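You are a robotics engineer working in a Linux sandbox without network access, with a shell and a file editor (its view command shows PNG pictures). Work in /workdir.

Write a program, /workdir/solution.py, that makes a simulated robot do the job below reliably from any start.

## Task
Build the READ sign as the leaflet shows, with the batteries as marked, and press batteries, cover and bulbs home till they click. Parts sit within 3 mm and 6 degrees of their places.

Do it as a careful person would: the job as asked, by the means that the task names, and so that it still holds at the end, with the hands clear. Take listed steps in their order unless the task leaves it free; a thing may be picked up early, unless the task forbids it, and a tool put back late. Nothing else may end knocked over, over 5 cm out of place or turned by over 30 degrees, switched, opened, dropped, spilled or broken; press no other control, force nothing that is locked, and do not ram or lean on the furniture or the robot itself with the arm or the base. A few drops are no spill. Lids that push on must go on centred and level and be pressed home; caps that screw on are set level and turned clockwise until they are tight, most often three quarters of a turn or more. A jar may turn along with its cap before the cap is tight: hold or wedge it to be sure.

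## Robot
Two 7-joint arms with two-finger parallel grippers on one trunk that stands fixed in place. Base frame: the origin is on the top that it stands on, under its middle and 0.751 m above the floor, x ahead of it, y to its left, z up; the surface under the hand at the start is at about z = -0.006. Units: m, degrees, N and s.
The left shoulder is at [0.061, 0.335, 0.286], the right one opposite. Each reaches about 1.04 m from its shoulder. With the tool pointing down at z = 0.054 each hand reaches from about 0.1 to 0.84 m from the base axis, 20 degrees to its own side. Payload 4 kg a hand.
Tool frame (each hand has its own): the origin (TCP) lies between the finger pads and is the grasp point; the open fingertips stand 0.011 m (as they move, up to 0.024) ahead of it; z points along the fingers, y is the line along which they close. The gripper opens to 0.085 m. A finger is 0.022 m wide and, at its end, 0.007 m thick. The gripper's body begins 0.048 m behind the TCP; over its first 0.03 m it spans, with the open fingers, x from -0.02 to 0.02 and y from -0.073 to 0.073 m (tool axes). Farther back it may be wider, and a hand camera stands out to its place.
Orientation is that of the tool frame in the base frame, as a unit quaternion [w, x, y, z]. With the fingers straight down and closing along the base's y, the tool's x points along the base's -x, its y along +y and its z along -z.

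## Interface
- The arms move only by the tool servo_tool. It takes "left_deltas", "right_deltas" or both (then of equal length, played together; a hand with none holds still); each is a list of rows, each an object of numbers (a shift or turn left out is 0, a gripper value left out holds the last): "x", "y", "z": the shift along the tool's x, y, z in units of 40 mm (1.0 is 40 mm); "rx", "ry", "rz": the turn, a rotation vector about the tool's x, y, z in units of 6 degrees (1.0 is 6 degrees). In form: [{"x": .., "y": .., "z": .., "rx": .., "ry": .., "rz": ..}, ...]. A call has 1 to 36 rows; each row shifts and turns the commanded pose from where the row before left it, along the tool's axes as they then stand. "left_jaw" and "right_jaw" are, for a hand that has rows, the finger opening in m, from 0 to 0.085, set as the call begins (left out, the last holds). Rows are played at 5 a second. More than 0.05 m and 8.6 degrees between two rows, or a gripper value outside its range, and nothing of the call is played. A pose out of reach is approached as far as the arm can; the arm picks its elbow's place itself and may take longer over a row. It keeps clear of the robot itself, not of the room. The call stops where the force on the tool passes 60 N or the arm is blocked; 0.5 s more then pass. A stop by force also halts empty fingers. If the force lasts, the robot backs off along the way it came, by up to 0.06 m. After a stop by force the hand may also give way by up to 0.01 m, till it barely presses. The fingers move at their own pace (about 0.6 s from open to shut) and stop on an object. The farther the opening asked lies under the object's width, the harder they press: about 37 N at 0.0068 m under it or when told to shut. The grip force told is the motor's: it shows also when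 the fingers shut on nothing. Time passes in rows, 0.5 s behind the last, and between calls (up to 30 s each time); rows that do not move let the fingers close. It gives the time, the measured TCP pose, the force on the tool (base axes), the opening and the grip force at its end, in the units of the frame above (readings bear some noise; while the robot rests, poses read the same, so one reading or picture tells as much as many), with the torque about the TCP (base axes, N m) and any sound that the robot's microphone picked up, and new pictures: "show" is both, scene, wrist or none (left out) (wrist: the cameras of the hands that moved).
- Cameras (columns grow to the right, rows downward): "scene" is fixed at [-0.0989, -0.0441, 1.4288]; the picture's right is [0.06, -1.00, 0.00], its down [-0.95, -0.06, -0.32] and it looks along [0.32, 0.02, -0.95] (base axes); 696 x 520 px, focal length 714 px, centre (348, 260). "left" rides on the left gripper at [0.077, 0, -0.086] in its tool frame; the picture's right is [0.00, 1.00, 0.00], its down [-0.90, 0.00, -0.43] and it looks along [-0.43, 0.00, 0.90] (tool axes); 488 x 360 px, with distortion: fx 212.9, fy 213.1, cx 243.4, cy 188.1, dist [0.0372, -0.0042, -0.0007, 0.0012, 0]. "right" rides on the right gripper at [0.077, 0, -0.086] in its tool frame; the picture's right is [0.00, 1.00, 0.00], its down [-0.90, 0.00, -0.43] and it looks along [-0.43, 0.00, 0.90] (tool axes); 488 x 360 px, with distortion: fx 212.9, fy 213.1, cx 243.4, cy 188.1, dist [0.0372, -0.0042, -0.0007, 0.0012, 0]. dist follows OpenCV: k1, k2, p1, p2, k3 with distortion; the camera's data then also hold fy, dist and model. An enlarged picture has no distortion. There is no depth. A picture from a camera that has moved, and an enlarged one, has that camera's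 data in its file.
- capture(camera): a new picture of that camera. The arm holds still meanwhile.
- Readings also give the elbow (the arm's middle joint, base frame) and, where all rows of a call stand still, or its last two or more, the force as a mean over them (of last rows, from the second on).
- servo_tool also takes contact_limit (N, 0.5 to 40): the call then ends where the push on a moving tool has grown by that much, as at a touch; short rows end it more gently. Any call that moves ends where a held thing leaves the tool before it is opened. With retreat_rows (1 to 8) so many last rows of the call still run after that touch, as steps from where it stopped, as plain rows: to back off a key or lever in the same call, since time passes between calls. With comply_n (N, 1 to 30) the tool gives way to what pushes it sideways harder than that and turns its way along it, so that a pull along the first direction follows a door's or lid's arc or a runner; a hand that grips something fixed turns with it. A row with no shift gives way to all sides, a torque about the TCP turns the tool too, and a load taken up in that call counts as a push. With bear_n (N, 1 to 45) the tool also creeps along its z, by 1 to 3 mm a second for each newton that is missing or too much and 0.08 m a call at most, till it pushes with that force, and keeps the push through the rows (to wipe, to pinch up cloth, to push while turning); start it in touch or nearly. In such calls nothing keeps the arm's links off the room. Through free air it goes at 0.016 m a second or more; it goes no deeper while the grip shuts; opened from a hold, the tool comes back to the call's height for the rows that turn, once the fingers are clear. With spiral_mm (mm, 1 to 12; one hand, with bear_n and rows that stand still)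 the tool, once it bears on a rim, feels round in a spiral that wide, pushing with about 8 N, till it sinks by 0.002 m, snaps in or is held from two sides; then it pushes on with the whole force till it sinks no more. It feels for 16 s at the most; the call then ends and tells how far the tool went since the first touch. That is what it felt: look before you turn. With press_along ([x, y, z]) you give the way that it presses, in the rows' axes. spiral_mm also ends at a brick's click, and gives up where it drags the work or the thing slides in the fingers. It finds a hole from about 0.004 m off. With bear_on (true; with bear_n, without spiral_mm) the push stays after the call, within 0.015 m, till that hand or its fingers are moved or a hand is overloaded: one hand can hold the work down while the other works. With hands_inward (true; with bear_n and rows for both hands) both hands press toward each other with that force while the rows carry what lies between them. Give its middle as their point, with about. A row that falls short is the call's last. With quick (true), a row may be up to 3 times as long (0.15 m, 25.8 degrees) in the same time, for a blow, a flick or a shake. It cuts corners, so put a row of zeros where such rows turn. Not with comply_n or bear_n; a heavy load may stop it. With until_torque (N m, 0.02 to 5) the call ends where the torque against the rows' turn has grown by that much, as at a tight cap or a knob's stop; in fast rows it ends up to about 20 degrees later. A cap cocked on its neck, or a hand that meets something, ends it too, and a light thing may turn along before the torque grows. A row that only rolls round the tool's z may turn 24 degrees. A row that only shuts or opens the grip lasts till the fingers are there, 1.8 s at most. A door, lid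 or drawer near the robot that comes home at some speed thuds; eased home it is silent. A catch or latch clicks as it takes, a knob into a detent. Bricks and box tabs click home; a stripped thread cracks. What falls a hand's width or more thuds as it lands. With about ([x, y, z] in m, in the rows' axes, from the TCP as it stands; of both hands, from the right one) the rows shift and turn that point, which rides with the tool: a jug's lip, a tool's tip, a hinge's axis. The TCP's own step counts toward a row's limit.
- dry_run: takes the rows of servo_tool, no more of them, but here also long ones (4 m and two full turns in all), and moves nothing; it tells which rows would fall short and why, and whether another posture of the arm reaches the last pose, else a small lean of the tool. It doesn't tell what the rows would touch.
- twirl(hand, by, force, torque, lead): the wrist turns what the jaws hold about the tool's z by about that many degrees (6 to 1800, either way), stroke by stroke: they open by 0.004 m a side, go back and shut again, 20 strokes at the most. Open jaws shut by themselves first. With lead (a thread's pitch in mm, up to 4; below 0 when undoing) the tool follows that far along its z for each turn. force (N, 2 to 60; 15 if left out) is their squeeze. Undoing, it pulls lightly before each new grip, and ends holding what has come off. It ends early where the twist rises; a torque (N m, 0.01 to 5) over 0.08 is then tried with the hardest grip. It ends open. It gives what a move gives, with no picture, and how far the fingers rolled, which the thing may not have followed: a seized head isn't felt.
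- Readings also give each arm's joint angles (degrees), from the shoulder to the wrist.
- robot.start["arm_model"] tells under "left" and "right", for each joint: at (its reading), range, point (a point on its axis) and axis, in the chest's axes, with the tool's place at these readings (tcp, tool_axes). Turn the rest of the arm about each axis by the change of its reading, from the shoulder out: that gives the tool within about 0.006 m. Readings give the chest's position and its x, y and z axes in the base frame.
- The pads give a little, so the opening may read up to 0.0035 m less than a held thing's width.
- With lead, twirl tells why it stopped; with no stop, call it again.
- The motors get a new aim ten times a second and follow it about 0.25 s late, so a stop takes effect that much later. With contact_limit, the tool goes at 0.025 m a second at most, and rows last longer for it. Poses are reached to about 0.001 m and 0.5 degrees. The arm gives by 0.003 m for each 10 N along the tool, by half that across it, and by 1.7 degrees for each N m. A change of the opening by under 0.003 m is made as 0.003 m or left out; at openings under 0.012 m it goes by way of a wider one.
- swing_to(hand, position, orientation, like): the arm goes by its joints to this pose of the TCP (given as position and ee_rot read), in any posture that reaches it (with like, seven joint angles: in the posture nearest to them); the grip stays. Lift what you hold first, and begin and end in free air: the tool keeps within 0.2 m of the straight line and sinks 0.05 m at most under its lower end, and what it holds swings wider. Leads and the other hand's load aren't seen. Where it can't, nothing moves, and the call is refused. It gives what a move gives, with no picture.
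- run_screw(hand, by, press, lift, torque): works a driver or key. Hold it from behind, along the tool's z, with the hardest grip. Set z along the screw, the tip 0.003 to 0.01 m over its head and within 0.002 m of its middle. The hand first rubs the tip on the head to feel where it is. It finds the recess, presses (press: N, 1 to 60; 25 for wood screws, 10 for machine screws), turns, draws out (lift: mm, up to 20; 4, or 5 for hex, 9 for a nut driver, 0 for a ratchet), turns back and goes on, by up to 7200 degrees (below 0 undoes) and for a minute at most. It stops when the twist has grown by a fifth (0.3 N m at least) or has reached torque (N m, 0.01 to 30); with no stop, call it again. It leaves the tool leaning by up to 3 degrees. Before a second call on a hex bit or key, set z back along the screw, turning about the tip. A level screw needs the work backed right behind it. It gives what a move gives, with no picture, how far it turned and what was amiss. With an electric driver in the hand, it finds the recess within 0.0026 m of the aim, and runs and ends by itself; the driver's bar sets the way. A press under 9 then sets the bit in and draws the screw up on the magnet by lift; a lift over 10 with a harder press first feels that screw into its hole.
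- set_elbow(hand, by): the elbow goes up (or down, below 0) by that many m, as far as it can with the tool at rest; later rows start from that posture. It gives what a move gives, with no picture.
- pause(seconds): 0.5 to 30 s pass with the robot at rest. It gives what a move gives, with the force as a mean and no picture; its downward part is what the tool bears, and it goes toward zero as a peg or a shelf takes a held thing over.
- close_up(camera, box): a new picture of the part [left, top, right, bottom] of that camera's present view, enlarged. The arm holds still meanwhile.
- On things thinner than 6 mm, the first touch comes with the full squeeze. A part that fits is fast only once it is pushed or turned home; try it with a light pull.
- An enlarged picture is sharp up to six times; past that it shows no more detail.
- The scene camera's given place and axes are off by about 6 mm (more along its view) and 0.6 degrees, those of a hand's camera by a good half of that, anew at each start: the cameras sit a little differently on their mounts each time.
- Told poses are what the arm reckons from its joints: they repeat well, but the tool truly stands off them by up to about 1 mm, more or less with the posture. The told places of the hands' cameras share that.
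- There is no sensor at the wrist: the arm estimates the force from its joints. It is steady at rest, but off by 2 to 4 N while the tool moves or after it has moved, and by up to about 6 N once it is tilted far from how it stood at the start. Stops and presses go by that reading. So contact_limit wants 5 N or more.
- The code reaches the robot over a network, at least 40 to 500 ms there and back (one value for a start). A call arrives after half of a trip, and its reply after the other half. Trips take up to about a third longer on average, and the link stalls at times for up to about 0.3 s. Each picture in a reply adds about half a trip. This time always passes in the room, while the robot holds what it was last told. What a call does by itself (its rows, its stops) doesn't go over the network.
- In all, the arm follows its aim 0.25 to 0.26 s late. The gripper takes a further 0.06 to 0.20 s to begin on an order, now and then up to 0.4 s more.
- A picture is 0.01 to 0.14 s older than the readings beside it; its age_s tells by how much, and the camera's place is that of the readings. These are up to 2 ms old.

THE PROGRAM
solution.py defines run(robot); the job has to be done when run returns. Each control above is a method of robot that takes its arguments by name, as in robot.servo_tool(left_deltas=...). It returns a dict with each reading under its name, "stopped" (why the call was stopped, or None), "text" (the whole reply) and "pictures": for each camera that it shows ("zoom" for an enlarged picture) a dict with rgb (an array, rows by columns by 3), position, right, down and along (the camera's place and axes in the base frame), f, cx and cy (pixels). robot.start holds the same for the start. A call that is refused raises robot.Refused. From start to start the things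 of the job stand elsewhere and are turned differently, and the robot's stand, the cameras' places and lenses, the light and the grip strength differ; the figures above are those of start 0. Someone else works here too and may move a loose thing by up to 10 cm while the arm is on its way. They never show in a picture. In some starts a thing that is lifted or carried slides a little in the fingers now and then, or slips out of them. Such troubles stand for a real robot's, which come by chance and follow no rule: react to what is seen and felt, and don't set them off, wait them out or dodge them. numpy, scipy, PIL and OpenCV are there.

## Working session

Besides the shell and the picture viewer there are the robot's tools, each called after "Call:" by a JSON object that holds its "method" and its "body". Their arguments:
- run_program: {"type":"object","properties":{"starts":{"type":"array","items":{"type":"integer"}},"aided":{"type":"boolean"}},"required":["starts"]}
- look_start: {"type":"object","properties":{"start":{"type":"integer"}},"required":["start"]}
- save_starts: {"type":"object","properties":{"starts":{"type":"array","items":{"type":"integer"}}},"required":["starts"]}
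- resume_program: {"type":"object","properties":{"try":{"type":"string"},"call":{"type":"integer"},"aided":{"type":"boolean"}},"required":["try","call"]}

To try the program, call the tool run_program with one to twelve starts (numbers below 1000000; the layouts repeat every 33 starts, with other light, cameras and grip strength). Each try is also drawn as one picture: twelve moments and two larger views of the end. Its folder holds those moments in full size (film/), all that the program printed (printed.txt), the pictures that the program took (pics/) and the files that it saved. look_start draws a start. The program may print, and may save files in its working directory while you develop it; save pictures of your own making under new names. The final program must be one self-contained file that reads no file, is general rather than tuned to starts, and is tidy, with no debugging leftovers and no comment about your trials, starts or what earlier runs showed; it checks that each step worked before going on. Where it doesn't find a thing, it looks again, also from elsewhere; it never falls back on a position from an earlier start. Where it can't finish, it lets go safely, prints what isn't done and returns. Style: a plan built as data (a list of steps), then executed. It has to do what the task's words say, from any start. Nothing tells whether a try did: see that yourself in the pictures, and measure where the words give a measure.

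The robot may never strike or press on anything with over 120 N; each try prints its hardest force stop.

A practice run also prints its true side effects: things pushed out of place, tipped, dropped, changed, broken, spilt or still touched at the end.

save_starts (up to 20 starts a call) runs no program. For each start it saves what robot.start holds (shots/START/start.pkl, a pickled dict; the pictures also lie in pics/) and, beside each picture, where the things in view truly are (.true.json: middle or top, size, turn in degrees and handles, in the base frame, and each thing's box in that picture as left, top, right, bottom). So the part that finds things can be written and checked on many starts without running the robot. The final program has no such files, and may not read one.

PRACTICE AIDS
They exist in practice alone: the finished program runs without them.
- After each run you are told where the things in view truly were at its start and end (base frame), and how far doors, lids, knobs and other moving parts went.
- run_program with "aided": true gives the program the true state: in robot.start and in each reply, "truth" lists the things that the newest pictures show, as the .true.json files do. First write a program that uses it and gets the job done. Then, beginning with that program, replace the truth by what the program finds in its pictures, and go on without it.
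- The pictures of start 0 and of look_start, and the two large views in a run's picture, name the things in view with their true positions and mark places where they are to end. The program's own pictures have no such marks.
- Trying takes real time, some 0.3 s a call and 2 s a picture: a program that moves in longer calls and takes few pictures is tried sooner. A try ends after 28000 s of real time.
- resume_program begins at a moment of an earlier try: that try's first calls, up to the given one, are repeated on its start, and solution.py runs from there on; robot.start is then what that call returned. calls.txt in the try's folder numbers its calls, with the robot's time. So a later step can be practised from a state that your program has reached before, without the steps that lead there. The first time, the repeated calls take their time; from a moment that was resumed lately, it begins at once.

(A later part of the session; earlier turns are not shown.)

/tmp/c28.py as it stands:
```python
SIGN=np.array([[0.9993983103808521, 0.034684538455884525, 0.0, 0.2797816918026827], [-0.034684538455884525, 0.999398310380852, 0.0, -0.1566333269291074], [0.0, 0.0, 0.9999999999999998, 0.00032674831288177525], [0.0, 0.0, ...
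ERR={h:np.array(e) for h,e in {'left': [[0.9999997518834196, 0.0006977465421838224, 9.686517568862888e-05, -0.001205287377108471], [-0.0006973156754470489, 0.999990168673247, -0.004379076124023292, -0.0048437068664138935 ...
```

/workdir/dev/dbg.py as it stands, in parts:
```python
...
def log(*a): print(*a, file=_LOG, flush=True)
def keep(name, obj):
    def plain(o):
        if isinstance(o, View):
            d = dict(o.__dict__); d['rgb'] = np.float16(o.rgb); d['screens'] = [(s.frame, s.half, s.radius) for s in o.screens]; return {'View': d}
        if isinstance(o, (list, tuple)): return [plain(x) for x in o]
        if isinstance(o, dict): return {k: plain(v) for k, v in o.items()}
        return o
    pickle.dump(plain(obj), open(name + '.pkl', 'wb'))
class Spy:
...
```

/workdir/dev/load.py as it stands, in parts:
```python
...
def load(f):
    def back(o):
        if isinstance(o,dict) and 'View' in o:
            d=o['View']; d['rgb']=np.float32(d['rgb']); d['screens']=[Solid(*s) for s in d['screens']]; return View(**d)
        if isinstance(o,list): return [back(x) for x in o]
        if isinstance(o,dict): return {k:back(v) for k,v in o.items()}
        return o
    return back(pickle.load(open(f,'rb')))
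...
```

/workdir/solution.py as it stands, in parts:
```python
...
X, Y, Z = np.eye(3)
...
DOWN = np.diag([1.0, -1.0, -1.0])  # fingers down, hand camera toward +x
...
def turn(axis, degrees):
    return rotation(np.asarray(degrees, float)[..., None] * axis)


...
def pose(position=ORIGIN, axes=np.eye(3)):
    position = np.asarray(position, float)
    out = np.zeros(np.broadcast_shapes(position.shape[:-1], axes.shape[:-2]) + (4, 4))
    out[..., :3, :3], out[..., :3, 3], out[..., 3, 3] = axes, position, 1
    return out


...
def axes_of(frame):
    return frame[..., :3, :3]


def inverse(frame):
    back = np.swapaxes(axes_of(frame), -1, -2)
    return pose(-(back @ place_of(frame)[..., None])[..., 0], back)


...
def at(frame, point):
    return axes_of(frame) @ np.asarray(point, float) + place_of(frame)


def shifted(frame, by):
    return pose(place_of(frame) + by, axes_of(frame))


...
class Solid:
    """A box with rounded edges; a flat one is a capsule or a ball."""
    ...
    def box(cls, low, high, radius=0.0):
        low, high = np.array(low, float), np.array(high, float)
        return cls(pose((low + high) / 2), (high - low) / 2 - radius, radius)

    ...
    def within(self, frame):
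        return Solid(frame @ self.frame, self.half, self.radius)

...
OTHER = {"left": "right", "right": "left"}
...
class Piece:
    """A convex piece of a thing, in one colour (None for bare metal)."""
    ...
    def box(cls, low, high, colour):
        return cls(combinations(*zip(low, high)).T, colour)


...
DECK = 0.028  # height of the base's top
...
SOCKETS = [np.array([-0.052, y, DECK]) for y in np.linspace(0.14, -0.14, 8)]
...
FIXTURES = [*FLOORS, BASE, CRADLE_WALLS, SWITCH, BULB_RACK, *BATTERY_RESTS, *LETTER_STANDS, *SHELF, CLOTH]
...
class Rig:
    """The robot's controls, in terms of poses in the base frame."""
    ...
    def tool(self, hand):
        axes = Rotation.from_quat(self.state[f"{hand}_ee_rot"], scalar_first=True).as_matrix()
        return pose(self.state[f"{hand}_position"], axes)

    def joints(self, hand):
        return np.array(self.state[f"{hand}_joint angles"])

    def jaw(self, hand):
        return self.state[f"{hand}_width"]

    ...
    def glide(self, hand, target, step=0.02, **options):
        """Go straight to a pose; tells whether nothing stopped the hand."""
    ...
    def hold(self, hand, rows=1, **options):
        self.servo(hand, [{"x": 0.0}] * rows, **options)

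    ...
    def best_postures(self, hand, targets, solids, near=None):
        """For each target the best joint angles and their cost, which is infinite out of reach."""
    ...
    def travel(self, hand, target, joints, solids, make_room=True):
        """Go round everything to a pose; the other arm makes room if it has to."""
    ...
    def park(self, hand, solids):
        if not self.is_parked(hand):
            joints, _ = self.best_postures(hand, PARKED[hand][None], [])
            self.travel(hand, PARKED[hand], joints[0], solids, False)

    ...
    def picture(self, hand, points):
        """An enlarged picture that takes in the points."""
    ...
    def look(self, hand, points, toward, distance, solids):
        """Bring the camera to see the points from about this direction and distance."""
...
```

```bash
cd /workdir && cat src/40_vision.py src/45_kit.py
```

```text
# ---------------------------------------------------------------- pictures

# Hue, hue tolerance and least saturation of the kit's colours under white light.
COLOURS = {"pink": (338, 16, 0.25), "yellow": (49, 7.5, 0.55), "teal": (183, 18, 0.4),
           "purple": (279, 15, 0.35), "green": (132, 24, 0.35), "red": (4, 12, 0.62)}


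def ramp(value, low, high):
    return np.clip((value - low) / (high - low), 0, 1)


def likeness(rgb, colour):
    """How much each pixel has this colour, from 0 to 1; for "dark" a measure without scale."""
    if colour == "dark":
        return -np.log(rgb[..., 2] + 0.04)
    hue, saturation, value = np.moveaxis(cv2.cvtColor(np.float32(rgb), cv2.COLOR_RGB2HSV), -1, 0)
    middle, tolerance, least = COLOURS[colour]
    off = np.abs((hue - middle + 180) % 360 - 180)
    return (ramp(off, 1.3 * tolerance, 0.7 * tolerance) * ramp(saturation, least - 0.08, least + 0.08)
            * ramp(value, 0.03, 0.08))


@dataclass
class Piece:
    """A convex piece of a thing, in one colour (None for bare metal)."""
    points: np.ndarray
    colour: str

    @classmethod
    def box(cls, low, high, colour):
        return cls(combinations(*zip(low, high)).T, colour)


def circle(radius, count=32):
    return turn(Z, np.arange(count) * 360 / count) @ (radius * X)


def in_sight(eyes, points, solids, margin=0.001):
    """Whether the lines from the points to the eyes pass all solids."""
    shares = np.linspace(0.08, 0.95, 36)[:, None] ** 2
    line = points[..., None, :] + (eyes - points)[..., None, :] * shares
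    balls = np.concatenate([line, np.zeros(line.shape[:-1] + (1,))], -1)
    return clearance(balls, solids, abs(margin) + 0.001) > margin


@dataclass
class View:
    """A picture without distortion, from a hand's camera."""
    hand: str
    rgb: np.ndarray
    focus: float
    centre: np.ndarray
    camera: np.ndarray
    tool: np.ndarray
    jaw: float
    screens: list

    def pixels(self, points):
        """Columns and rows of points in the camera's frame."""
        return self.focus * points[..., :2] / np.maximum(points[..., 2:], 1e-3) + self.centre

    def project(self, points):
        return self.pixels((points - place_of(self.camera)) @ axes_of(self.camera))

    def shows(self, pixels, border=0):
        return np.all((pixels > border) & (pixels < np.array(self.rgb.shape[1::-1]) - 1 - border), -1)

    def colours_at(self, pixels):
        return cv2.remap(self.rgb, np.float32(pixels), None, cv2.INTER_CUBIC,
                         borderMode=cv2.BORDER_REPLICATE).clip(0)

    def outline(self, pieces, seen_at):
        """Points round the pieces (in their own frame), outward directions in the picture, colours."""
        hulls, rims = [], []
        for piece in pieces:
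            flat = self.pixels(apply(seen_at, piece.points))
            order = cv2.convexHull(np.float32(flat), returnPoints=False)[:, 0]
            loop = np.r_[order, order[0]]
            sides = np.diff(flat[loop], axis=0)
            outward = unit(sides[:, ::-1] * [1, -1])
            hulls.append((outward, dot(outward, flat[order])))
            walked = np.r_[0, np.cumsum(norm(sides))]
            count = int(np.clip(walked[-1] / 5, 12, 90))
            stations = (np.arange(count) + 0.5) * walked[-1] / count
            side = np.clip(np.searchsorted(walked, stations) - 1, 0, len(sides) - 1)
            share = ((stations - walked[side]) / np.maximum(norm(sides[side]), 1e-9))[:, None]
            points = piece.points[loop[side]] * (1 - share) + piece.points[loop[side + 1]] * share
            rims.append((points, outward[side], piece.colour))
        for i, (points, outward, colour) in enumerate(rims):
            flat = self.pixels(apply(seen_at, points))
            free = self.shows(flat, 4)
            for normals, offsets in hulls[:i] + hulls[i + 1:]:
                free &= (flat @ normals.T - offsets).max(1) > 1
            if free.any():
                yield points[free], outward[free], colour

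    def edges(self, pieces, seen_at, reach, screens):
        """Model points, edge pixels found within reach of them, directions; and the share found."""
        found, wanted = [np.zeros((0, 7))], 0
        for points, outward, colour in self.outline(pieces, seen_at):
            clear = in_sight(place_of(self.camera), apply(self.camera @ seen_at, points), screens)
            if not clear.any():
                continue
            points, outward = points[clear], outward[clear]
            local = apply(seen_at, points)
            span = max(2.0, reach * self.focus / local[:, 2].mean())
            steps = np.arange(-span - 3, span + 3.01, 0.5)
            middle = self.pixels(local)
            strip = self.colours_at(middle[:, None] + steps[:, None] * outward[:, None])
            slope = 2 * norm(ndimage.gaussian_filter1d(strip, 1.6, axis=1, order=1))
            drop = np.ones_like(slope)
            if colour:
                inside = ndimage.uniform_filter1d(likeness(strip, colour), 3, axis=1)
                drop = np.roll(inside, 5, 1) - np.roll(inside, -5, 1)
            peak = (slope >= np.roll(slope, 1, 1)) & (slope > np.roll(slope, -1, 1)) & (np.abs(steps) <= span)
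            merit = peak * (drop > 0.15) * (slope > 0.012) * drop * np.sqrt(slope) * np.exp(-(steps / span) ** 2)
            best, rows = merit.argmax(1), np.arange(len(points))
            before, top, after = (slope[rows, best + k] for k in (-1, 0, 1))
            offset = steps[best] + 0.25 * (after - before) / np.maximum(2 * top - before - after, 1e-9)
            found.append(np.hstack([points, middle + offset[:, None] * outward, outward])[merit.max(1) > 0])
            wanted += len(points)
        return np.vstack(found), wanted

    def misses(self, edges, seen_at):
        """By how many pixels the model's points miss their edges."""
        return dot(self.pixels(apply(seen_at, edges[:, :3])) - edges[:, 3:5], edges[:, 5:])


def fit_outlines(sightings, seen_at, spread, reaches):
    """Adjust unknowns, each expected within its spread of 0, till outlines lie on edges.

    sightings lists (view, pieces, screens); seen_at(unknowns) gives, for each, the pieces'
    pose in that camera's frame. Returns the unknowns and each outline's matching share.
    """
    scaled = np.zeros(len(spread))
    for reach in reaches:
        matches = [view.edges(pieces, frame, reach, screens)
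                   for (view, pieces, screens), frame in zip(sightings, seen_at(scaled * spread))]

        def misses(guess):
            return [view.misses(edges, frame)
                    for (view, _, _), (edges, _), frame in zip(sightings, matches, seen_at(guess * spread))]

        softness = max(0.6, 400 * reach)

        def cost(guess):
            miss = np.concatenate(misses(guess)) / softness
            return np.r_[0.7 * np.sign(miss) * np.sqrt(np.log1p(miss ** 2)), guess]

        scaled = least_squares(cost, scaled, max_nfev=12, ftol=1e-4).x
    shares = [np.sum(np.abs(miss) < max(1.0, 0.0004 * view.focus / frame[2, 3])) / max(wanted, 20)
              for miss, (_, wanted), (view, _, _), frame
              in zip(misses(scaled), matches, sightings, seen_at(scaled * spread))]
    return scaled * spread, np.array(shares)


# ---------------------------------------------------------------- the kit and its workbench
# All in the sign's frame: origin on the mat under the middle of the sign's base,
# x toward its back, y toward the first letter.

DECK = 0.028  # height of the base's top
DECK_COLOUR = np.array([1.0, 0.99, 0.94])
TABLE = -0.007
MAT_LOW, MAT_HIGH = np.array([-0.095, -0.43]), np.array([0.205, 0.43])
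SOCKETS = [np.array([-0.052, y, DECK]) for y in np.linspace(0.14, -0.14, 8)]
SLOTS = [np.array([0, y, DECK]) for y in np.linspace(0.12, -0.12, 4)]
CRADLES = [np.array([0.05, y, DECK]) for y in (0.032, -0.032)]
LABELS = [np.array([0.024, y, DECK]) for y in (0.033, -0.031)]
SLOT_HALF, LABEL_HALF = np.array([0.0095, 0.0325, 0]), np.array([0.0073, 0.0248, 0])
DECK_MARKS = ([Piece(circle(0.009) + socket, "dark") for socket in SOCKETS]
              + [Piece.box(slot - SLOT_HALF, slot + SLOT_HALF, "dark") for slot in SLOTS]
              + [Piece.box(label - LABEL_HALF, label + LABEL_HALF, "dark") for label in LABELS])
DECK_CORNERS = combinations([-0.075, 0.075], [-0.17, 0.17], [DECK + 0.002]).T

FLOORS = [Solid.box([-0.6, -1, -0.1], [0.8, 1, TABLE]), Solid.box([*MAT_LOW, -0.05], [*MAT_HIGH, 0])]
BASE = Solid.box([-0.075, -0.17, -0.01], [0.075, 0.17, DECK])
CRADLE_WALLS = Solid.box([0.039, -0.061, 0.02], [0.061, 0.061, 0.039])
SWITCH = Solid.box([0.045, -0.135, 0.02], [0.063, -0.103, 0.038])
BULB_RACK = Solid.box([-0.0555, 0.2155, -0.01], [0.065, 0.41, 0.013])
BATTERY_RESTS = [Solid.box([0.128, y - 0.003, -0.01], [0.15, y + 0.003, 0.011]) for y in (0.027, 0.063, 0.112, 0.148)]
LETTER_STANDS = [Solid.box([x - 0.013, y - 0.036, -0.01], [x + 0.013, y + 0.036, 0.008])
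                 for x in (-0.02, 0.085) for y in (-0.245, -0.345)]
SHELF = [Solid.box([0.23, -0.468, 0.102], [0.6, 0.468, 0.215]),
         Solid.box([0.23, -0.468, -0.01], [0.6, -0.442, 0.2]), Solid.box([0.23, 0.442, -0.01], [0.6, 0.468, 0.2]),
         Solid.box([0, -0.35, 0], [0.2, 0.35, 0.32]).within(pose([0.24, 0, 0.21], turn(Y, 25)))]
CLOTH = Solid.box([-0.095, 0.462, -0.08], [0.165, 0.75, 0.09], 0.04)
FIXTURES = [*FLOORS, BASE, CRADLE_WALLS, SWITCH, BULB_RACK, *BATTERY_RESTS, *LETTER_STANDS, *SHELF, CLOTH]
```

```bash
cd /workdir && cat src/50_rig.py src/60_bench.py
```

```text
# ---------------------------------------------------------------- moving and looking

SWIVELS = np.array([0.0, -18, 18, -36, 36, -55, 55])
SIGHT_LINE = turn(Y, -8) @ Z  # in the tool frame; the fingers are not in its way
PARKED = {"left": pose([0.27, 0.56, 0.3], turn(Z, -30) @ DOWN),
          "right": pose([0.27, -0.56, 0.3], turn(Z, 30) @ DOWN)}


class Setback(Exception):
    """A step did not work out this time."""


class Rig:
    """The robot's controls, in terms of poses in the base frame."""

    def __init__(self, robot):
        self.robot, self.state = robot, robot.start
        chest = pose(self.state["chest position"], rotation(rotation_vector(np.array(self.state["chest axes"]).T)))
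        self.arms = {hand: Arm(self.state["arm_model"][hand], chest) for hand in HANDS}
        self.aim = {hand: self.tool(hand) for hand in HANDS}
        self.lens = {hand: self.state["pictures"][hand] for hand in HANDS}
        self.mount = {hand: inverse(self.tool(hand)) @ self.told_camera(self.lens[hand]) for hand in HANDS}
        self.mount_error = {hand: pose() for hand in HANDS}
        self.white = {hand: np.ones(3) for hand in HANDS}
        self.load = {hand: np.zeros((0, 4)) for hand in HANDS}

    def tool(self, hand):
        axes = Rotation.from_quat(self.state[f"{hand}_ee_rot"], scalar_first=True).as_matrix()
        return pose(self.state[f"{hand}_position"], axes)

    def joints(self, hand):
        return np.array(self.state[f"{hand}_joint angles"])

    def jaw(self, hand):
        return self.state[f"{hand}_width"]

    def force(self, hand):
        return np.array(self.state[f"{hand}_ft_force"])

    def body(self, hand):
        return np.vstack([hand_balls(self.jaw(hand)), self.load[hand]])

    def fingers(self, hand):
        return [solid.within(self.tool(hand)) for solid in finger_solids(self.jaw(hand))]

    def limb(self, hand):
        return self.arms[hand].solids(self.joints(hand)) + self.fingers(hand)

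    def stand(self):
        return CAMERA_MAST + self.arms["left"].foot() + self.arms["right"].foot()

    # Short, straight moves.

    def servo(self, hand, rows, jaw=None, **options):
        if jaw is not None:
            options[f"{hand}_jaw"] = float(np.clip(jaw, 0, WIDEST_JAW))
        try:
            self.state = self.robot.servo_tool(**{f"{hand}_deltas": rows}, **options)
        except self.robot.Refused as refusal:
            raise Setback(f"a move was refused: {refusal}") from refusal
        if self.state["stopped"] or "bear_n" in options or "comply_n" in options:
            self.aim[hand] = self.tool(hand)

    def glide(self, hand, target, step=0.02, **options):
        """Go straight to a pose; tells whether nothing stopped the hand."""
        change = inverse(self.aim[hand]) @ target
        shift, twist = place_of(change), rotation_vector(axes_of(change))
        count = int(np.clip(np.ceil(max(norm(shift) / step, norm(twist) / 5)), 1, 36))
        rows = [dict(zip(("x", "y", "z", "rx", "ry", "rz"),
                         np.r_[shift @ rotation(twist * i / count) / 0.04 / count, twist / 6 / count].tolist()))
                for i in range(count)]
        self.servo(hand, rows, **options)
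        distance, angle = gap(self.tool(hand), target)
        arrived = not self.state["stopped"] and distance < 0.004 and angle < 3
        self.aim[hand] = target if arrived else self.tool(hand)
        return arrived

    def hold(self, hand, rows=1, **options):
        self.servo(hand, [{"x": 0.0}] * rows, **options)

    # Long moves, by the joints.

    def best_postures(self, hand, targets, solids, near=None):
        """For each target the best joint angles and their cost, which is infinite out of reach."""
        arm = self.arms[hand]
        joints, reached = arm.postures(targets, SWIVELS)
        slack = arm.slack(joints) / [15, 10, 15, 3, 15, 6, 10]
        room = clearance(arm.link_balls(arm.forward(joints)[0]),
                         solids + CAMERA_MAST + self.arms[OTHER[hand]].foot())
        cost = ((SWIVELS / 45) ** 2 + np.sum(ramp(slack, 3, 1) ** 2, -1) + ramp(room, 0.06, 0.02)
                + ramp(joints[..., 3], 50, 20))
        if near is not None:
            cost += np.abs(joints - near).max(-1) / 150
        cost[~reached | (slack.min(-1) < 1) | (room < 0.02) | (joints[..., 3] < 20)] = np.inf
        return joints[np.arange(len(targets)), cost.argmin(1)], cost.min(1)

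    def routes(self, hand, goal, solids):
        """Clear ways to a posture, as lists of postures, the shortest first."""
        arm, start, body = self.arms[hand], self.joints(hand), self.body(hand)
        other = [Solid(s.frame, s.half, s.radius + 0.015) for s in self.limb(OTHER[hand])]
        around = solids + other + CAMERA_MAST + self.arms[OTHER[hand]].foot()

        def raised(joints):
            tool = arm.forward(joints)[2]
            inward = (0.28 - tool[0, 3]) * X
            shifts = np.array([0.05 * Z, 0.11 * Z, 0.04 * Z + 0.5 * inward, 0.1 * Z + inward, 0.19 * Z + inward])
            found, reached = arm.follow(np.tile(joints, (len(shifts), 1)), shifted(tool, shifts), 6)
            return [None, *np.clip(found[reached], arm.limits[0] + 4, arm.limits[1] - 4)]

        checked = {}

        def passable(a, b):
            key = (a.tobytes(), b.tobytes())
            if key not in checked:
                points, _, tools = arm.forward(np.linspace(a, b, int(np.abs(b - a).max() / 2.5) + 6))
                room = np.minimum(clearance(moved_balls(tools, body), around + arm.foot(), 0.03),
                                  clearance(arm.link_balls(points), around, 0.03))
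                track = place_of(tools)
                from_ends = np.minimum(
                    room[0] + 0.15 * norm(track - track[0]) if a is start else 1,
                    max(room[-1], 0.003) + 0.15 * norm(track - track[-1]) if b is goal else 1)
                checked[key] = (np.all(room > np.minimum(0.018, from_ends - 0.002))
                                and track[:, 2].min() > min(track[0, 2], track[-1, 2]) - 0.04
                                and norm(track - np.linspace(track[0], track[-1], len(track))).max() < 0.17)
            return checked[key]

        ways = [[start, *(via for via in vias if via is not None), goal]
                for vias in itertools.product(raised(start), raised((start + goal) / 2), raised(goal))]
        ways.sort(key=lambda way: np.sum(np.abs(np.diff(way, axis=0)).max(1) + 25))
        return (way[1:] for way in ways if all(passable(a, b) for a, b in zip(way, way[1:])))

    def swing(self, hand, target, joints):
        self.state = self.robot.swing_to(
            hand=hand, position=place_of(target).tolist(), like=joints.tolist(),
            orientation=Rotation.from_matrix(axes_of(target)).as_quat(scalar_first=True).tolist())
        arrived = not self.state["stopped"] and gap(self.tool(hand), target)[0] < 0.006
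        self.aim[hand] = target if arrived else self.tool(hand)
        if not arrived:
            raise Setback(f"the {hand} arm stopped on its way: {self.state['stopped']}")

    def travel(self, hand, target, joints, solids, make_room=True):
        """Go round everything to a pose; the other arm makes room if it has to."""
        for skip in range(4):
            way = next(itertools.islice(self.routes(hand, joints, solids), skip, None), None)
            if way is None:
                break
            try:
                for via in way[:-1]:
                    self.swing(hand, self.arms[hand].forward(via)[2], via)
                return self.swing(hand, target, joints)
            except self.robot.Refused:
                continue
        if not make_room or self.is_parked(OTHER[hand]):
            raise Setback(f"no clear way for the {hand} arm")
        self.park(OTHER[hand], solids)
        return self.travel(hand, target, joints, solids, False)

    def is_parked(self, hand):
        return gap(self.tool(hand), PARKED[hand])[0] < 0.01

    def park(self, hand, solids):
        if not self.is_parked(hand):
            joints, _ = self.best_postures(hand, PARKED[hand][None], [])
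            self.travel(hand, PARKED[hand], joints[0], solids, False)

    # The hands' cameras.

    @staticmethod
    def told_camera(picture):
        axes = np.array([picture["right"], picture["down"], picture["along"]]).T
        return pose(picture["position"], rotation(rotation_vector(axes)))

    def eye(self, hand):
        return place_of(self.tool(hand) @ self.mount[hand])

    def lens_pixels(self, hand, points):
        local = apply(inverse(self.tool(hand) @ self.mount[hand] @ self.mount_error[hand]), points)
        lens = self.lens[hand]
        return lens["f"] * local[:, :2] / np.maximum(local[:, 2:], 1e-3) + [lens["cx"], lens["cy"]]

    def picture(self, hand, points):
        """An enlarged picture that takes in the points."""
        whole = np.array(self.lens[hand]["rgb"].shape[1::-1])
        pixels = self.lens_pixels(hand, points).clip(0, whole)
        half = whole / 2 * np.clip((np.ptp(pixels, axis=0) / whole).max(), 1 / 6, 0.98)
        middle = np.clip((pixels.min(0) + pixels.max(0)) / 2, half, whole - half)
        shot = self.robot.close_up(camera=hand, box=np.r_[middle - half, middle + half].tolist())["pictures"]["zoom"]
        return View(hand, np.float32(shot["rgb"] / 255 / self.white[hand]), shot["f"],
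                    np.array([shot["cx"], shot["cy"]]) - 0.5, self.told_camera(shot) @ self.mount_error[hand],
                    self.tool(hand), self.jaw(hand), self.fingers(hand) + self.limb(OTHER[hand]) + self.stand())

    def viewpoints(self, hand, points, eyes, cost, solids, screens):
        """Tool poses and postures that put the camera at one of the eyes, the best first."""
        seen = in_sight(eyes[:, None], points, screens + self.stand()).mean(1)
        eyes, cost = eyes[seen > 0.5], (cost + 8 * (1 - seen))[seen > 0.5]
        rolls = turn(SIGHT_LINE, np.arange(0, 360, 30))
        axes = shortest_turn(DOWN @ SIGHT_LINE, points.mean(0) - eyes)[:, None] @ DOWN @ rolls
        tools = pose(eyes[:, None] - axes @ place_of(self.mount[hand]), axes).reshape(-1, 4, 4)
        cost = np.repeat(cost, len(rolls))
        order = np.argsort(cost, kind="stable")
        for batch in np.split(order, range(360, len(order), 360)):
            batch = batch[clearance(moved_balls(tools[batch], self.body(hand)), solids + self.stand(), 0.04) > 0.03]
            if len(batch):
                joints, strain = self.best_postures(hand, tools[batch], solids, self.joints(hand))
                total = cost[batch] + strain
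                for i in np.argsort(total)[:np.isfinite(total).sum()]:
                    yield tools[batch[i]], joints[i], total[i]

    def look(self, hand, points, toward, distance, solids):
        """Bring the camera to see the points from about this direction and distance."""
        eyes = eyes_round(points.mean(0), [distance, 1.35 * distance])
        offsets = eyes - points.mean(0)
        cost = (angle_between(offsets, toward) / 15) ** 2 + 5 * (norm(offsets) / distance - 1)
        for tool, joints, _ in itertools.islice(self.viewpoints(hand, points, eyes, cost, solids, solids), 0, 12, 4):
            try:
                return self.travel(hand, tool, joints, solids)
            except Setback:
                continue
        raise Setback(f"the {hand} camera finds no place to look from")


def eyes_round(point, distances):
    """Places on domes over a point."""
    directions = [turn(Z, np.arange(count) * 360 / count) @ turn(Y, lean) @ Z
                  for lean, count in ((0, 1), (13, 6), (26, 12), (39, 16), (52, 20), (65, 24))]
    return point + np.vstack([distance * np.vstack(directions) for distance in distances])


# ---------------------------------------------------------------- finding the sign

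UNKNOWN_BENCH = [Solid.box([-1, -1, -0.1], [1, 1, 0.13]), Solid.box([0.44, -1, 0], [1, 1, 0.22])]


def spot_sign(view):
    """The sign's rough pose, by matching its top to the picture laid flat; and how well it matches."""
    cell = 0.002
    xs, ys = np.arange(0.0, 0.56, cell), np.arange(-0.55, 0.45, cell)
    pixels = view.project(np.stack(np.broadcast_arrays(xs[:, None], ys, DECK), -1))
    flat = view.colours_at(pixels)[..., 2].copy()
    flat[~view.shows(pixels)] = np.median(flat)
    matches = []
    for yaw in np.arange(-20, 21, 1.0):
        template = np.full((121, 201), 0.5, np.float32)
        for points, shade in [(DECK_CORNERS, 1)] + [(mark.points, 0.4) for mark in DECK_MARKS]:
            corners = (points @ turn(Z, yaw).T)[:, 1::-1] / cell + [100, 60]
            cv2.fillConvexPoly(template, cv2.convexHull(np.int32(np.round(corners))), shade)
        _, match, _, (column, row) = cv2.minMaxLoc(cv2.matchTemplate(flat, template, cv2.TM_CCOEFF_NORMED))
        matches.append((pose([xs[row + 60], ys[column + 100], 0], turn(Z, yaw)), match))
    return max(matches, key=lambda found: found[1])


def align_to_sign(view, sign, spread, reaches):
    """The sign's pose as this view has it, and the matching share of its marks."""
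    change, shares = fit_outlines([(view, DECK_MARKS, view.screens)],
                                  lambda x: [inverse(view.camera) @ nudged(sign, x)], np.repeat(spread, 3), reaches)
    return nudged(sign, change), shares[0]


def sign_in(view):
    """The sign's pose as this view has it, with nothing known before; None if it isn't there."""
    sign, match = spot_sign(view)
    if match < 0.45:
        return None
    sign, _ = align_to_sign(view, sign, [0.02, 0.5], (0.008, 0.006, 0.004))
    sign, share = align_to_sign(view, sign, [0.02, 2], (0.003, 0.002, 0.001))
    return sign if share > 0.7 else None


def find_sign(rig):
    """Look over the bench from above, from one place after another."""
    for hand in HANDS:
        tool = rig.tool(hand)
        rig.glide(hand, shifted(tool, [min(0, 0.39 - tool[0, 3]), 0, max(0, 0.3 - tool[2, 3])]))
    rig.park("right", UNKNOWN_BENCH)
    for y in (-0.05, 0.12, -0.2):
        area = combinations([0.12, 0.42], [y - 0.33, y + 0.33], [0.0]).T
        rig.look("left", area.mean(0, keepdims=True) + 0.14 * Z, Z, 0.28, UNKNOWN_BENCH)
        sign = sign_in(rig.picture("left", area))
        if sign is not None:
            return pose(place_of(sign), turn(Z, heading(sign[:3, 0])))
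    raise Setback("the sign's base is not to be seen")


def calibration_views(rig, hand, sign, solids):
    """Views of the sign from several sides, each with the edges of its marks."""
    side = np.sign(rig.arms[hand].shoulder[1])
    corners, found = apply(sign, DECK_CORNERS), []
    for x, y in ((0, 0), (-0.55, 0.1), (0, -0.6), (0.45, 0), (0, 0.7), (-0.3, 0.3), (0.3, -0.3), (-0.3, -0.3)):
        try:
            rig.look(hand, corners, np.array([x, y * side, 1]), 0.27, solids)
        except Setback:
            continue
        view = rig.picture(hand, apply(sign, DECK_CORNERS * [1.15, 1.08, 1]))
        seen = sign_in(view)
        if seen is not None:
            found.append((view, view.edges(DECK_MARKS, inverse(view.camera) @ seen, 0.001, view.screens)[0]))
        if len(found) == 5:
            return found
    raise Setback(f"the {hand} camera cannot make out the sign's marks")


def solve_mounts(found, sign):
    """The sign's pose and each camera's error on its mount that best explain the views."""
    spread = np.r_[[0.02] * 3, 3, ([0.004, 0.004, 0.008] + [0.5] * 3) * 2, [0.0004] * 3 * len(found)]

    def unpack(scaled):
        x = scaled * spread
        errors = {"left": nudged(pose(), x[4:10]), "right": nudged(pose(), x[10:16])}
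        return nudged(sign, np.r_[x[:3], 0, 0, x[3]]), errors, x[16:].reshape(-1, 3)

    def misses(scaled):
        frame, errors, arm_errors = unpack(scaled)
        return np.concatenate([scaled] + [
            view.misses(edges, inverse(view.camera @ errors[view.hand]) @ shifted(frame, arm_error))
            for (view, edges), arm_error in zip(found, arm_errors)])

    return unpack(least_squares(misses, np.zeros(len(spread)), loss="soft_l1").x)[:2]


def white_of(view, sign):
    """The colour cast of a camera, from the blank part of the sign's top."""
    pixels = view.project(apply(sign, combinations([-0.033, -0.02], np.linspace(-0.14, 0.14, 15), [DECK]).T))
    colour = np.median(view.colours_at(pixels[None])[0], axis=0) / DECK_COLOUR
    return colour / colour.mean()
```

```bash
cd /workdir && cat dev/dbg.py dev/load.py; cat /tmp/c28.py; sed -n '/^class Spy/,$p' solution.py
```

```text
# ---- development only
import pickle, time, traceback
np.set_printoptions(precision=2, suppress=True, linewidth=200)
_LOG = open('log.txt', 'w')
def log(*a): print(*a, file=_LOG, flush=True)
def keep(name, obj):
    def plain(o):
        if isinstance(o, View):
            d = dict(o.__dict__); d['rgb'] = np.float16(o.rgb); d['screens'] = [(s.frame, s.half, s.radius) for s in o.screens]; return {'View': d}
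        if isinstance(o, (list, tuple)): return [plain(x) for x in o]
        if isinstance(o, dict): return {k: plain(v) for k, v in o.items()}
        return o
    pickle.dump(plain(obj), open(name + '.pkl', 'wb'))
class Spy:
    def __init__(s, robot, verbose=True):
        s._r = robot; s.start = robot.start; s.Refused = robot.Refused; s.n = 0; s.verbose = verbose; s.truth = {}; s.t0 = time.time(); s.keys = set(robot.start)
    def __getattr__(s, name):
        f = getattr(s._r, name)
        def call(**k):
            try: r = f(**k)
            except s._r.Refused as e:
                log('   REFUSED', name, k.get('hand'), e); raise
            s.n += 1; s.last = r
            if s.verbose and 'time_s' in r:
                h = k.get('hand') or ('left' if 'left_deltas' in k else 'right')
                o = {a: (round(b, 4) if isinstance(b, float) else b) for a, b in k.items() if a in ('contact_limit', 'bear_n', 'spiral_mm', 'comply_n', h + '_jaw')}
                ex = {a: b for a, b in r.items() if a not in s.keys and 'joints allow' not in a and 'mean force' not in a}
                log('   #%d %s %s t%.0f' % (s.n, name[:5], h[0], r['time_s']), np.round(np.array(r[h + '_position']) * 1e3, 1), np.int32(r[h + '_joint angles']) if name == 'swing_to' else 'F%s w%.1f' % (r[h + '_ft_force'], r[h + '_width'] * 1e3), o or '', r['stopped'] or '', ex or '')
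            return r
        return call
import glob,pickle,sys,time
for f in sorted(glob.glob('/workdir/src/*.py')): exec(compile(open(f).read(),f,'exec'))
np.set_printoptions(precision=2,suppress=True,linewidth=200)
def load(f):
    def back(o):
        if isinstance(o,dict) and 'View' in o:
            d=o['View']; d['rgb']=np.float32(d['rgb']); d['screens']=[Solid(*s) for s in d['screens']]; return View(**d)
        if isinstance(o,list): return [back(x) for x in o]
        if isinstance(o,dict): return {k:back(v) for k,v in o.items()}
        return o
    return back(pickle.load(open(f,'rb')))
def bgr(rgb): return np.ascontiguousarray((np.clip(rgb,0,1)*255).astype('u1')[...,::-1])
def draw(view,items,sc=2,reach=0.001,screens=None):
    im=cv2.resize(bgr(view.rgb),None,fx=sc,fy=sc,interpolation=cv2.INTER_CUBIC)
    for pieces,frame in items:
        S=inverse(view.camera)@frame
        for P,_,_ in view.outline(pieces,S):
            for u in view.pixels(apply(S,P)): cv2.circle(im,tuple(np.int32(np.round((u+.5)*sc-.5))),1,(255,0,0),-1)
        if reach:
            e,_=view.edges(pieces,S,reach,view.screens if screens is None else screens)
            for u in e[:,3:5]: cv2.circle(im,tuple(np.int32(np.round((u+.5)*sc-.5))),1,(0,0,255),-1)
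    return im
def mont(ims,cols,f='/tmp/a.png',labels=None):
    H=max(i.shape[0] for i in ims);W=max(i.shape[1] for i in ims); M=np.zeros((-(-len(ims)//cols)*H,cols*W,3),np.uint8)
    for k,i in enumerate(ims):
        y,x=k//cols*H,k%cols*W; M[y:y+i.shape[0],x:x+i.shape[1]]=i
        if labels: cv2.putText(M,str(labels[k]),(x+2,y+14),0,0.5,(0,0,255),1)
    cv2.imwrite(f,M)
def ortho(view,O,U,V,nu,nv,s,step=None,u0=0,v0=0,su=1,sv=1):
    a,b=np.meshgrid((np.arange(nu)-nu/2)*s,(np.arange(nv)-nv/2)*s)
    im=bgr(view.colours_at(view.project(np.array(O)+a[...,None]*np.array(U)+b[...,None]*np.array(V))))
    if step:
        ov=im.copy()
        for k in range(-60,60):
            x=int(round(nu/2+k*step/s)); y=int(round(nv/2+k*step/s)); cv2.line(ov,(x,0),(x,nv),(255,0,0),1); cv2.line(ov,(0,y),(nu,y),(255,0,0),1)
        im=cv2.addWeighted(im,.75,ov,.25,0)
        for k in range(-60,60):
            x=int(round(nu/2+k*step/s)); y=int(round(nv/2+k*step/s))
            cv2.putText(im,'%d'%round((u0+su*k*step)*1000),(x,10),0,0.35,(0,0,255)); cv2.putText(im,'%d'%round((v0+sv*k*step)*1000),(0,y),0,0.35,(0,0,255))
    return im
SIGN=np.array([[0.9993983103808521, 0.034684538455884525, 0.0, 0.2797816918026827], [-0.034684538455884525, 0.999398310380852, 0.0, -0.1566333269291074], [0.0, 0.0, 0.9999999999999998, 0.00032674831288177525], [0.0, 0.0, 0.0, 1.0]])
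ERR={h:np.array(e) for h,e in {'left': [[0.9999997518834196, 0.0006977465421838224, 9.686517568862888e-05, -0.001205287377108471], [-0.0006973156754470489, 0.999990168673247, -0.004379076124023292, -0.0048437068664138935], [-9.991970859893268e-05, 0.004379007491896485, 0.9999904071087071, -0.0019633360558476945], [0.0, 0.0, 0.0, 1.0]], 'right': [[0.999969062503295, -0.007813656877554403, -0.0009059815016111224, -0.0031292693611240873], [0.007811164988867839, 0.9999657872091076, -0.0027221522342645277, 0.0023650657521119395], [0.0009272204689824664, 0.0027149912467028026, 0.9999958845338976, 0.0037283676598079906], [0.0, 0.0, 0.0, 1.0]]}.items()}
class Spy:
    def __init__(s, robot, verbose=True):
        s._r = robot; s.start = robot.start; s.Refused = robot.Refused; s.n = 0; s.verbose = verbose; s.truth = {}; s.t0 = time.time(); s.keys = set(robot.start)
    def __getattr__(s, name):
        f = getattr(s._r, name)
        def call(**k):
            try: r = f(**k)
            except s._r.Refused as e:
                log('   REFUSED', name, k.get('hand'), e); raise
            s.n += 1; s.last = r
            if s.verbose and 'time_s' in r:
                h = k.get('hand') or ('left' if 'left_deltas' in k else 'right')
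                o = {a: (round(b, 4) if isinstance(b, float) else b) for a, b in k.items() if a in ('contact_limit', 'bear_n', 'spiral_mm', 'comply_n', h + '_jaw')}
                ex = {a: b for a, b in r.items() if a not in s.keys and 'joints allow' not in a and 'mean force' not in a}
                log('   #%d %s %s t%.0f' % (s.n, name[:5], h[0], r['time_s']), np.round(np.array(r[h + '_position']) * 1e3, 1), np.int32(r[h + '_joint angles']) if name == 'swing_to' else 'F%s w%.1f' % (r[h + '_ft_force'], r[h + '_width'] * 1e3), o or '', r['stopped'] or '', ex or '')
            return r
        return call
SIGN=np.array([[0.9993983103808521, 0.034684538455884525, 0.0, 0.2797816918026827], [-0.034684538455884525, 0.999398310380852, 0.0, -0.1566333269291074], [0.0, 0.0, 0.9999999999999998, 0.00032674831288177525], [0.0, 0.0, 0.0, 1.0]])
ERR={h:np.array(e) for h,e in {'left': [[0.9999997518834196, 0.0006977465421838224, 9.686517568862888e-05, -0.001205287377108471], [-0.0006973156754470489, 0.999990168673247, -0.004379076124023292, -0.0048437068664138935], [-9.991970859893268e-05, 0.004379007491896485, 0.9999904071087071, -0.0019633360558476945], [0.0, 0.0, 0.0, 1.0]], 'right': [[0.999969062503295, -0.007813656877554403, -0.0009059815016111224, -0.0031292693611240873], [0.007811164988867839, 0.9999657872091076, -0.0027221522342645277, 0.0023650657521119395], [0.0009272204689824664, 0.0027149912467028026, 0.9999958845338976, 0.0037283676598079906], [0.0, 0.0, 0.0, 1.0]]}.items()}
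def run(robot):
    robot=Spy(robot); rig=Rig(robot); sign=SIGN; rig.mount_error=ERR
    solids=[s.within(sign) for s in FIXTURES+[Solid.box([-0.03,-0.38,0],[0.095,-0.21,0.095])]]
    views={}
    def go(h,T):
        q,c=rig.best_postures(h,T[None],solids); log('cost',c); rig.travel(h,T,q[0],solids)
    def truth(name):
        r=robot.capture(camera='scene')
        for t in r['truth']:
            if t['name']==name: log('TRUTH',name,at(inverse(sign),t['centre'])*1e3,t['yaw'],t['tilt'])
    def job(name,h,pick,place,jaw,w,lift,hover,toward,press):
        log(name)
        rig.hold(h,jaw=jaw); go(h,shifted(pick,0.05*Z)); rig.glide(h,pick,contact_limit=8); rig.hold(h,2,jaw=0); rig.glide(h,shifted(pick,lift*Z))
        go(h,shifted(place,lift*Z)); rig.glide(h,shifted(place,hover*Z),0.01)
        P=at(shifted(place,hover*Z),[0,0,0.02]); P[2]=0.045; box=Piece.box(P-w,P+w,None).points
        try: rig.look(OTHER[h],P[None],np.array(toward),0.3,solids+rig.arms[h].solids(rig.joints(h)))
        except Setback as e: log(e)
        views[name]=[rig.picture(h,box),rig.picture(OTHER[h],box)]
        rig.glide(h,shifted(place,-0.002*Z),0.002,contact_limit=6); log(robot.last['text'][-300:] if name=='rechargeable battery' else '')
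        rig.hold(h,3)
        if press:
            for n in (10,20,30,45):
                rig.hold(h,6,bear_n=n,press_along=(-Z@axes_of(place)).tolist())
                if 'click' in robot.last['text']: log([l for l in robot.last['text'].split('\n') if 'click' in l]); break
            rig.hold(h,4,bear_n=2,press_along=(-Z@axes_of(place)).tolist())
        rig.hold(h,1,jaw=rig.jaw(h)+0.006); rig.glide(h,shifted(rig.tool(h),0.06*Z)); truth(name)
    rig.park('left',solids)
    job('rechargeable battery','right',pose([0.387,-0.107,0.0268],turn(Z,87)@DOWN),sign@pose(CRADLES[0]+0.0258*Z,turn(Z,-90)@DOWN),0.022,0.025,0.07,0.017,[-0.6,1,1],True)
    job('battery cover','right',pose([0.432,-0.275,0.031],turn(Z,-22)@DOWN),sign@pose([0.05,0,DECK+0.03],turn(Z,90)@DOWN),0.045,0.06,0.07,0.022,[-0.6,1,1],True)
    job('pink letter','right',sign@pose([-0.02,-0.345,0.094],turn(Z,-90)@DOWN),sign@pose([0,0.12,0.094+0.014],turn(Z,-90)@DOWN),0.035,0.05,0.12,0.02,[-0.6,1,1],False)
    rig.park('right',solids+[Solid.box([-0.01,0.08,0],[0.01,0.16,0.11]).within(sign)]); solids.append(Solid.box([-0.01,0.08,0],[0.01,0.16,0.11]).within(sign))
    job('yellow bulb','left',pose([0.327,0.073,0.030+0.016],turn(Z,-135)@DOWN),sign@pose(SOCKETS[4]+(0.014+0.016)*Z,turn(Z,-180)@DOWN),0.035,0.025,0.06,0.017,[-0.4,-1,0.7],True)
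    keep('views',views)
```

```bash
cd /workdir && ls runs/008_start28 runs/008_start28/* | head -60; cat runs/008_start28/log.txt | cut -c1-220; python3 - <<'E'
import pickle,numpy as np
A=pickle.load(open('dev/allt.pkl','rb'));F=pickle.load(open('dev/frames.pkl','rb'))
print(F[28])
for t in A[28] if isinstance(A[28],list) else A[28].values(): print(t)
E
```

```text
runs/008_start28/calls.txt
runs/008_start28/film.png
runs/008_start28/log.txt
runs/008_start28/printed.txt
runs/008_start28/solution.py

runs/008_start28:
calls.txt
film
film.png
log.txt
pics
printed.txt
solution.py

runs/008_start28/film:
00_0s.png
01_5s.png
02_11s.png
03_17s.png
04_22s.png
05_32s.png
06_44s.png
07_51s.png
08_56s.png
09_56s.png
10_62s.png
11_66s.png

runs/008_start28/pics:
000_left.json
000_left.png
000_right.json
000_right.png
000_scene.json
000_scene.png
018_zoom.json
018_zoom.png
019_zoom.json
019_zoom.png
032_scene.json
032_scene.png
   #1 swing l t5 [270.  560.2 299.7] [-37   1  10 106   0  71  78]   
rechargeable battery
   #2 servo r t6 [ 411.3 -354.8  275.2] F[0.2, 0.1, 0.1] w22.0 {'right_jaw': 0.022}  
cost [0.]
   #3 swing r t12 [ 409.7 -285.1  398. ] [-46  -8 -33  99 -21  73 -36]   
   #4 swing r t17 [ 387.2 -106.9   76.9] [ 33  31   0 114   0  34  51]   
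   #5 servo r t19 [ 386.8 -106.8   26.4] F[-0.1, -0.8, 0.2] w22.0 {'contact_limit': 8}  
   #6 servo r t20 [ 386.7 -106.9   26.3] F[-0.4, -1.0, 0.0] w13.7 {'right_jaw': 0.0}  
   #7 servo r t22 [ 387.1 -106.5   97.4] F[-0.4, -0.4, -0.5] w13.7   
cost [0.]
   #8 swing r t32 [ 330.6 -126.3  124.1] [  38   20    2  121   -1   38 -127]   
   #9 servo r t33 [ 330.6 -126.5   70.8] F[-0.7, -0.6, 0.5] w13.7   
   #10 swing l t38 [369.8 185.2 301.6] [-33  -8 -22 129 -52  55   9]   
   #11 swing l t42 [309.9  -4.3 219.3] [ -20   18  -63  137 -100    9  -61]   
   #14 servo r t44 [ 330.8 -125.7   58.9] F[-1.2, 0.6, -0.3] w13.7 {'contact_limit': 6} stopped in row 9 (right hand): the force on the tool changed by as much as was asked; the commanded pose now lies on the row's line,
out the tool's z of: [120.0, -360.0]
chest position: [0.0, -0.0001, 0.286]
chest axes: [[1.0, 0.0, 0.0], [0.0, 1.0, 0.0], [0.0, 0.0, 1.0]]
stopped in row 9 (right hand): the force on the tool changed by as much as was asked; the commanded pose now lies on the row's line, as far along as the tool got
   #15 servo r t45 [ 330.8 -125.8   58.9] F[-1.7, 2.5, -2.2] w13.7   
   #16 servo r t47 [ 330.5 -125.8   54.6] F[-3.3, 1.7, 8.4] w13.7 {'bear_n': 10}  {'heard': 'snap'}
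   #17 servo r t49 [ 330.5 -125.8   54.5] F[-5.3, 0.2, 19.9] w13.7 {'bear_n': 20}  
   #18 servo r t51 [ 330.8 -125.8   52.7] F[-6.6, -1.1, 28.7] w13.7 {'bear_n': 30}  
   #19 servo r t52 [ 330.9 -125.7   52.6] F[-8.8, -3.1, 44.7] w13.7 {'bear_n': 45}  
   #20 servo r t54 [ 330.9 -125.7   52.6] F[-2.0, 2.6, 2.1] w13.7 {'bear_n': 2}  
   #21 servo r t55 [ 331.3 -126.5   52.5] F[-0.8, -0.3, 2.4] w19.1 {'right_jaw': 0.0197}  
   #22 servo r t56 [ 330.8 -127.8  112.2] F[-0.6, 0.3, -0.5] w19.1   
TRUTH rechargeable battery [137.42 198.52   7.67] 32.0 1
TRUTH rechargeable battery [50.16 31.39 34.67] -92.0 11
battery cover
   #24 servo r t58 [ 330.9 -127.8  111.9] F[-0.6, 0.4, -0.3] w45.4 {'right_jaw': 0.045}  
cost [0.]
   #25 swing l t62 [368.9 187.1 304.6] [-43  -9 -29 128 -52  58  10]   
   #26 swing l t66 [269.8 560.1 300.3] [-53   2  -5 105   0  72  77]   
[ 2.80614793e-01 -1.57094740e-01  1.00000000e-03 -1.96132414e+00]
{'name': 'teal letter', 'centre': [0.356, -0.405, 0.048], 'size': [0.064, 0.018, 0.094], 'yaw': -92.0, 'tilt': 0, 'foot_top_z': [0.001, 0.095], 'box': [189, 93, 234, 114]}
{'name': 'yellow letter', 'centre': [0.353, -0.505, 0.048], 'size': [0.064, 0.018, 0.094], 'yaw': -92.0, 'tilt': 0, 'foot_top_z': [0.001, 0.095], 'box': [87, 90, 167, 111]}
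{'name': 'purple letter', 'centre': [0.251, -0.401, 0.048], 'size': [0.064, 0.018, 0.094], 'yaw': -92.0, 'tilt': 0, 'foot_top_z': [0.001, 0.095], 'box': [173, -1, 233, 21]}
{'name': 'pink letter', 'centre': [0.248, -0.501, 0.048], 'size': [0.064, 0.018, 0.094], 'yaw': -92.0, 'tilt': 0, 'foot_top_z': [0.001, 0.095], 'box': [76, -4, 157, 18]}
{'name': 'rechargeable battery', 'centre': [0.423, 0.037, 0.008], 'size': [0.05, 0.014, 0.014], 'yaw': 32.0, 'tilt': 1, 'foot_top_z': [0.0, 0.015], 'box': [481, 124, 500, 155]}
{'name': 'rechargeable battery', 'centre': [0.387, -0.107, 0.007], 'size': [0.05, 0.014, 0.014], 'yaw': 87.0, 'tilt': 11, 'foot_top_z': [-0.001, 0.016], 'box': [385, 113, 424, 125]}
{'name': 'battery cover', 'centre': [0.432, -0.275, 0.011], 'size': [0.129, 0.029, 0.02], 'yaw': 158.0, 'tilt': 0, 'foot_top_z': [0.001, 0.021], 'box': [268, 107, 322, 187]}
{'name': 'pink bulb', 'centre': [0.448, 0.087, 0.01], 'size': [0.024, 0.024, 0.038], 'yaw': 134.0, 'tilt': 75, 'foot_top_z': [-0.009, 0.03]}
{'name': 'pink bulb', 'centre': [0.372, 0.2, 0.01], 'size': [0.024, 0.024, 0.038], 'yaw': -173.0, 'tilt': 75, 'foot_top_z': [-0.009, 0.03]}
{'name': 'yellow bulb', 'centre': [0.392, 0.257, 0.01], 'size': [0.024, 0.024, 0.038], 'yaw': -63.0, 'tilt': 75, 'foot_top_z': [-0.009, 0.03]}
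{'name': 'yellow bulb', 'centre': [0.327, 0.073, 0.023], 'size': [0.024, 0.024, 0.038], 'yaw': -92.0, 'tilt': 0, 'foot_top_z': [0.004, 0.042]}
{'name': 'teal bulb', 'centre': [0.411, 0.094, 0.01], 'size': [0.024, 0.024, 0.038], 'yaw': 47.0, 'tilt': 75, 'foot_top_z': [-0.009, 0.03]}
{'name': 'teal bulb', 'centre': [0.44, 0.161, 0.01], 'size': [0.024, 0.024, 0.038], 'yaw': 166.0, 'tilt': 75, 'foot_top_z': [-0.009, 0.03]}
{'name': 'purple bulb', 'centre': [0.177, 0.244, 0.003], 'size': [0.024, 0.024, 0.038], 'yaw': 175.0, 'tilt': 75, 'foot_top_z': [-0.016, 0.022]}
{'name': 'purple bulb', 'centre': [0.141, 0.155, 0.003], 'size': [0.024, 0.024, 0.038], 'yaw': 60.0, 'tilt': 76, 'foot_top_z': [-0.018, 0.024]}
{'name': 'wing nut', 'centre': [0.546, -0.206, 0.135], 'size': [0.042, 0.017, 0.02], 'yaw': -92.0, 'tilt': 0, 'foot_top_z': [0.125, 0.145]}
```

```bash
cd /workdir && cat > dev/x1.py <<'E'
def run(robot):
    robot=Spy(robot); rig=Rig(robot); sign=SIGN; rig.mount_error=ERR
    solids=[s.within(sign) for s in FIXTURES+[Solid.box([-0.03,-0.38,0],[0.095,-0.21,0.095])]]
    views={}
    def go(h,T):
        q,c=rig.best_postures(h,T[None],solids); log('cost',c); rig.travel(h,T,q[0],solids)
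    def truth(name):
        r=robot.capture(camera='scene')
        for t in r['truth']:
            if t['name']==name: log('TRUTH',name,at(inverse(sign),t['centre'])*1e3,t['yaw'],t['tilt'])
    def job(name,h,pick,place,jaw,w,lift,hover,toward,press):
        log(name)
        rig.hold(h,jaw=jaw); go(h,shifted(pick,0.05*Z)); rig.glide(h,pick,contact_limit=8); rig.hold(h,2,jaw=0); rig.glide(h,shifted(pick,lift*Z))
        go(h,shifted(place,lift*Z)); rig.glide(h,shifted(place,hover*Z),0.01)
        P=at(shifted(place,hover*Z),[0,0,0.02]); P[2]=0.045; box=Piece.box(P-w,P+w,None).points
        try: rig.look(OTHER[h],P[None],np.array(toward),0.3,solids+rig.arms[h].solids(rig.joints(h)))
        except Setback as e: log(e)
        views[name]=[rig.picture(h,box),rig.picture(OTHER[h],box)]
        truth(name)
        rig.glide(h,shifted(place,-0.002*Z),0.002,contact_limit=6)
        rig.hold(h,3); truth(name)
        if press:
            for n in (6,10,15,20,30,45):
                rig.hold(h,6,bear_n=n,press_along=(-Z@axes_of(place)).tolist())
                if robot.last.get('heard'): break
        truth(name)
        rig.hold(h,1,jaw=rig.jaw(h)+0.006); rig.glide(h,shifted(rig.tool(h),0.06*Z)); truth(name)
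        views[name].append(rig.picture(OTHER[h],box)); keep('views',views)
    rig.park('left',solids)
    job('battery cover','right',pose([0.432,-0.275,0.031],turn(Z,158)@DOWN),sign@pose([0.05,0,DECK+0.03],turn(Z,90)@DOWN),0.045,0.06,0.07,0.022,[-0.6,1,1],True)
    job('pink letter','right',sign@pose([-0.02,-0.345,0.094],turn(Z,-90)@DOWN),sign@pose([0,0.12,0.094+0.014],turn(Z,-90)@DOWN),0.035,0.05,0.12,0.02,[-0.6,1,1],False)
    rig.park('right',solids+[Solid.box([-0.01,0.08,0],[0.01,0.16,0.11]).within(sign)]); solids.append(Solid.box([-0.01,0.08,0],[0.01,0.16,0.11]).within(sign))
    job('yellow bulb','left',pose([0.327,0.073,0.030+0.016],turn(Z,-135)@DOWN),sign@pose(SOCKETS[4]+(0.014+0.016)*Z,turn(Z,-180)@DOWN),0.035,0.025,0.06,0.017,[-0.4,-1,0.7],True)
E
cp /tmp/c28.py dev/c28.py; cat src/*.py dev/dbg.py dev/c28.py dev/x1.py > solution.py
```

```text
(no output)
```

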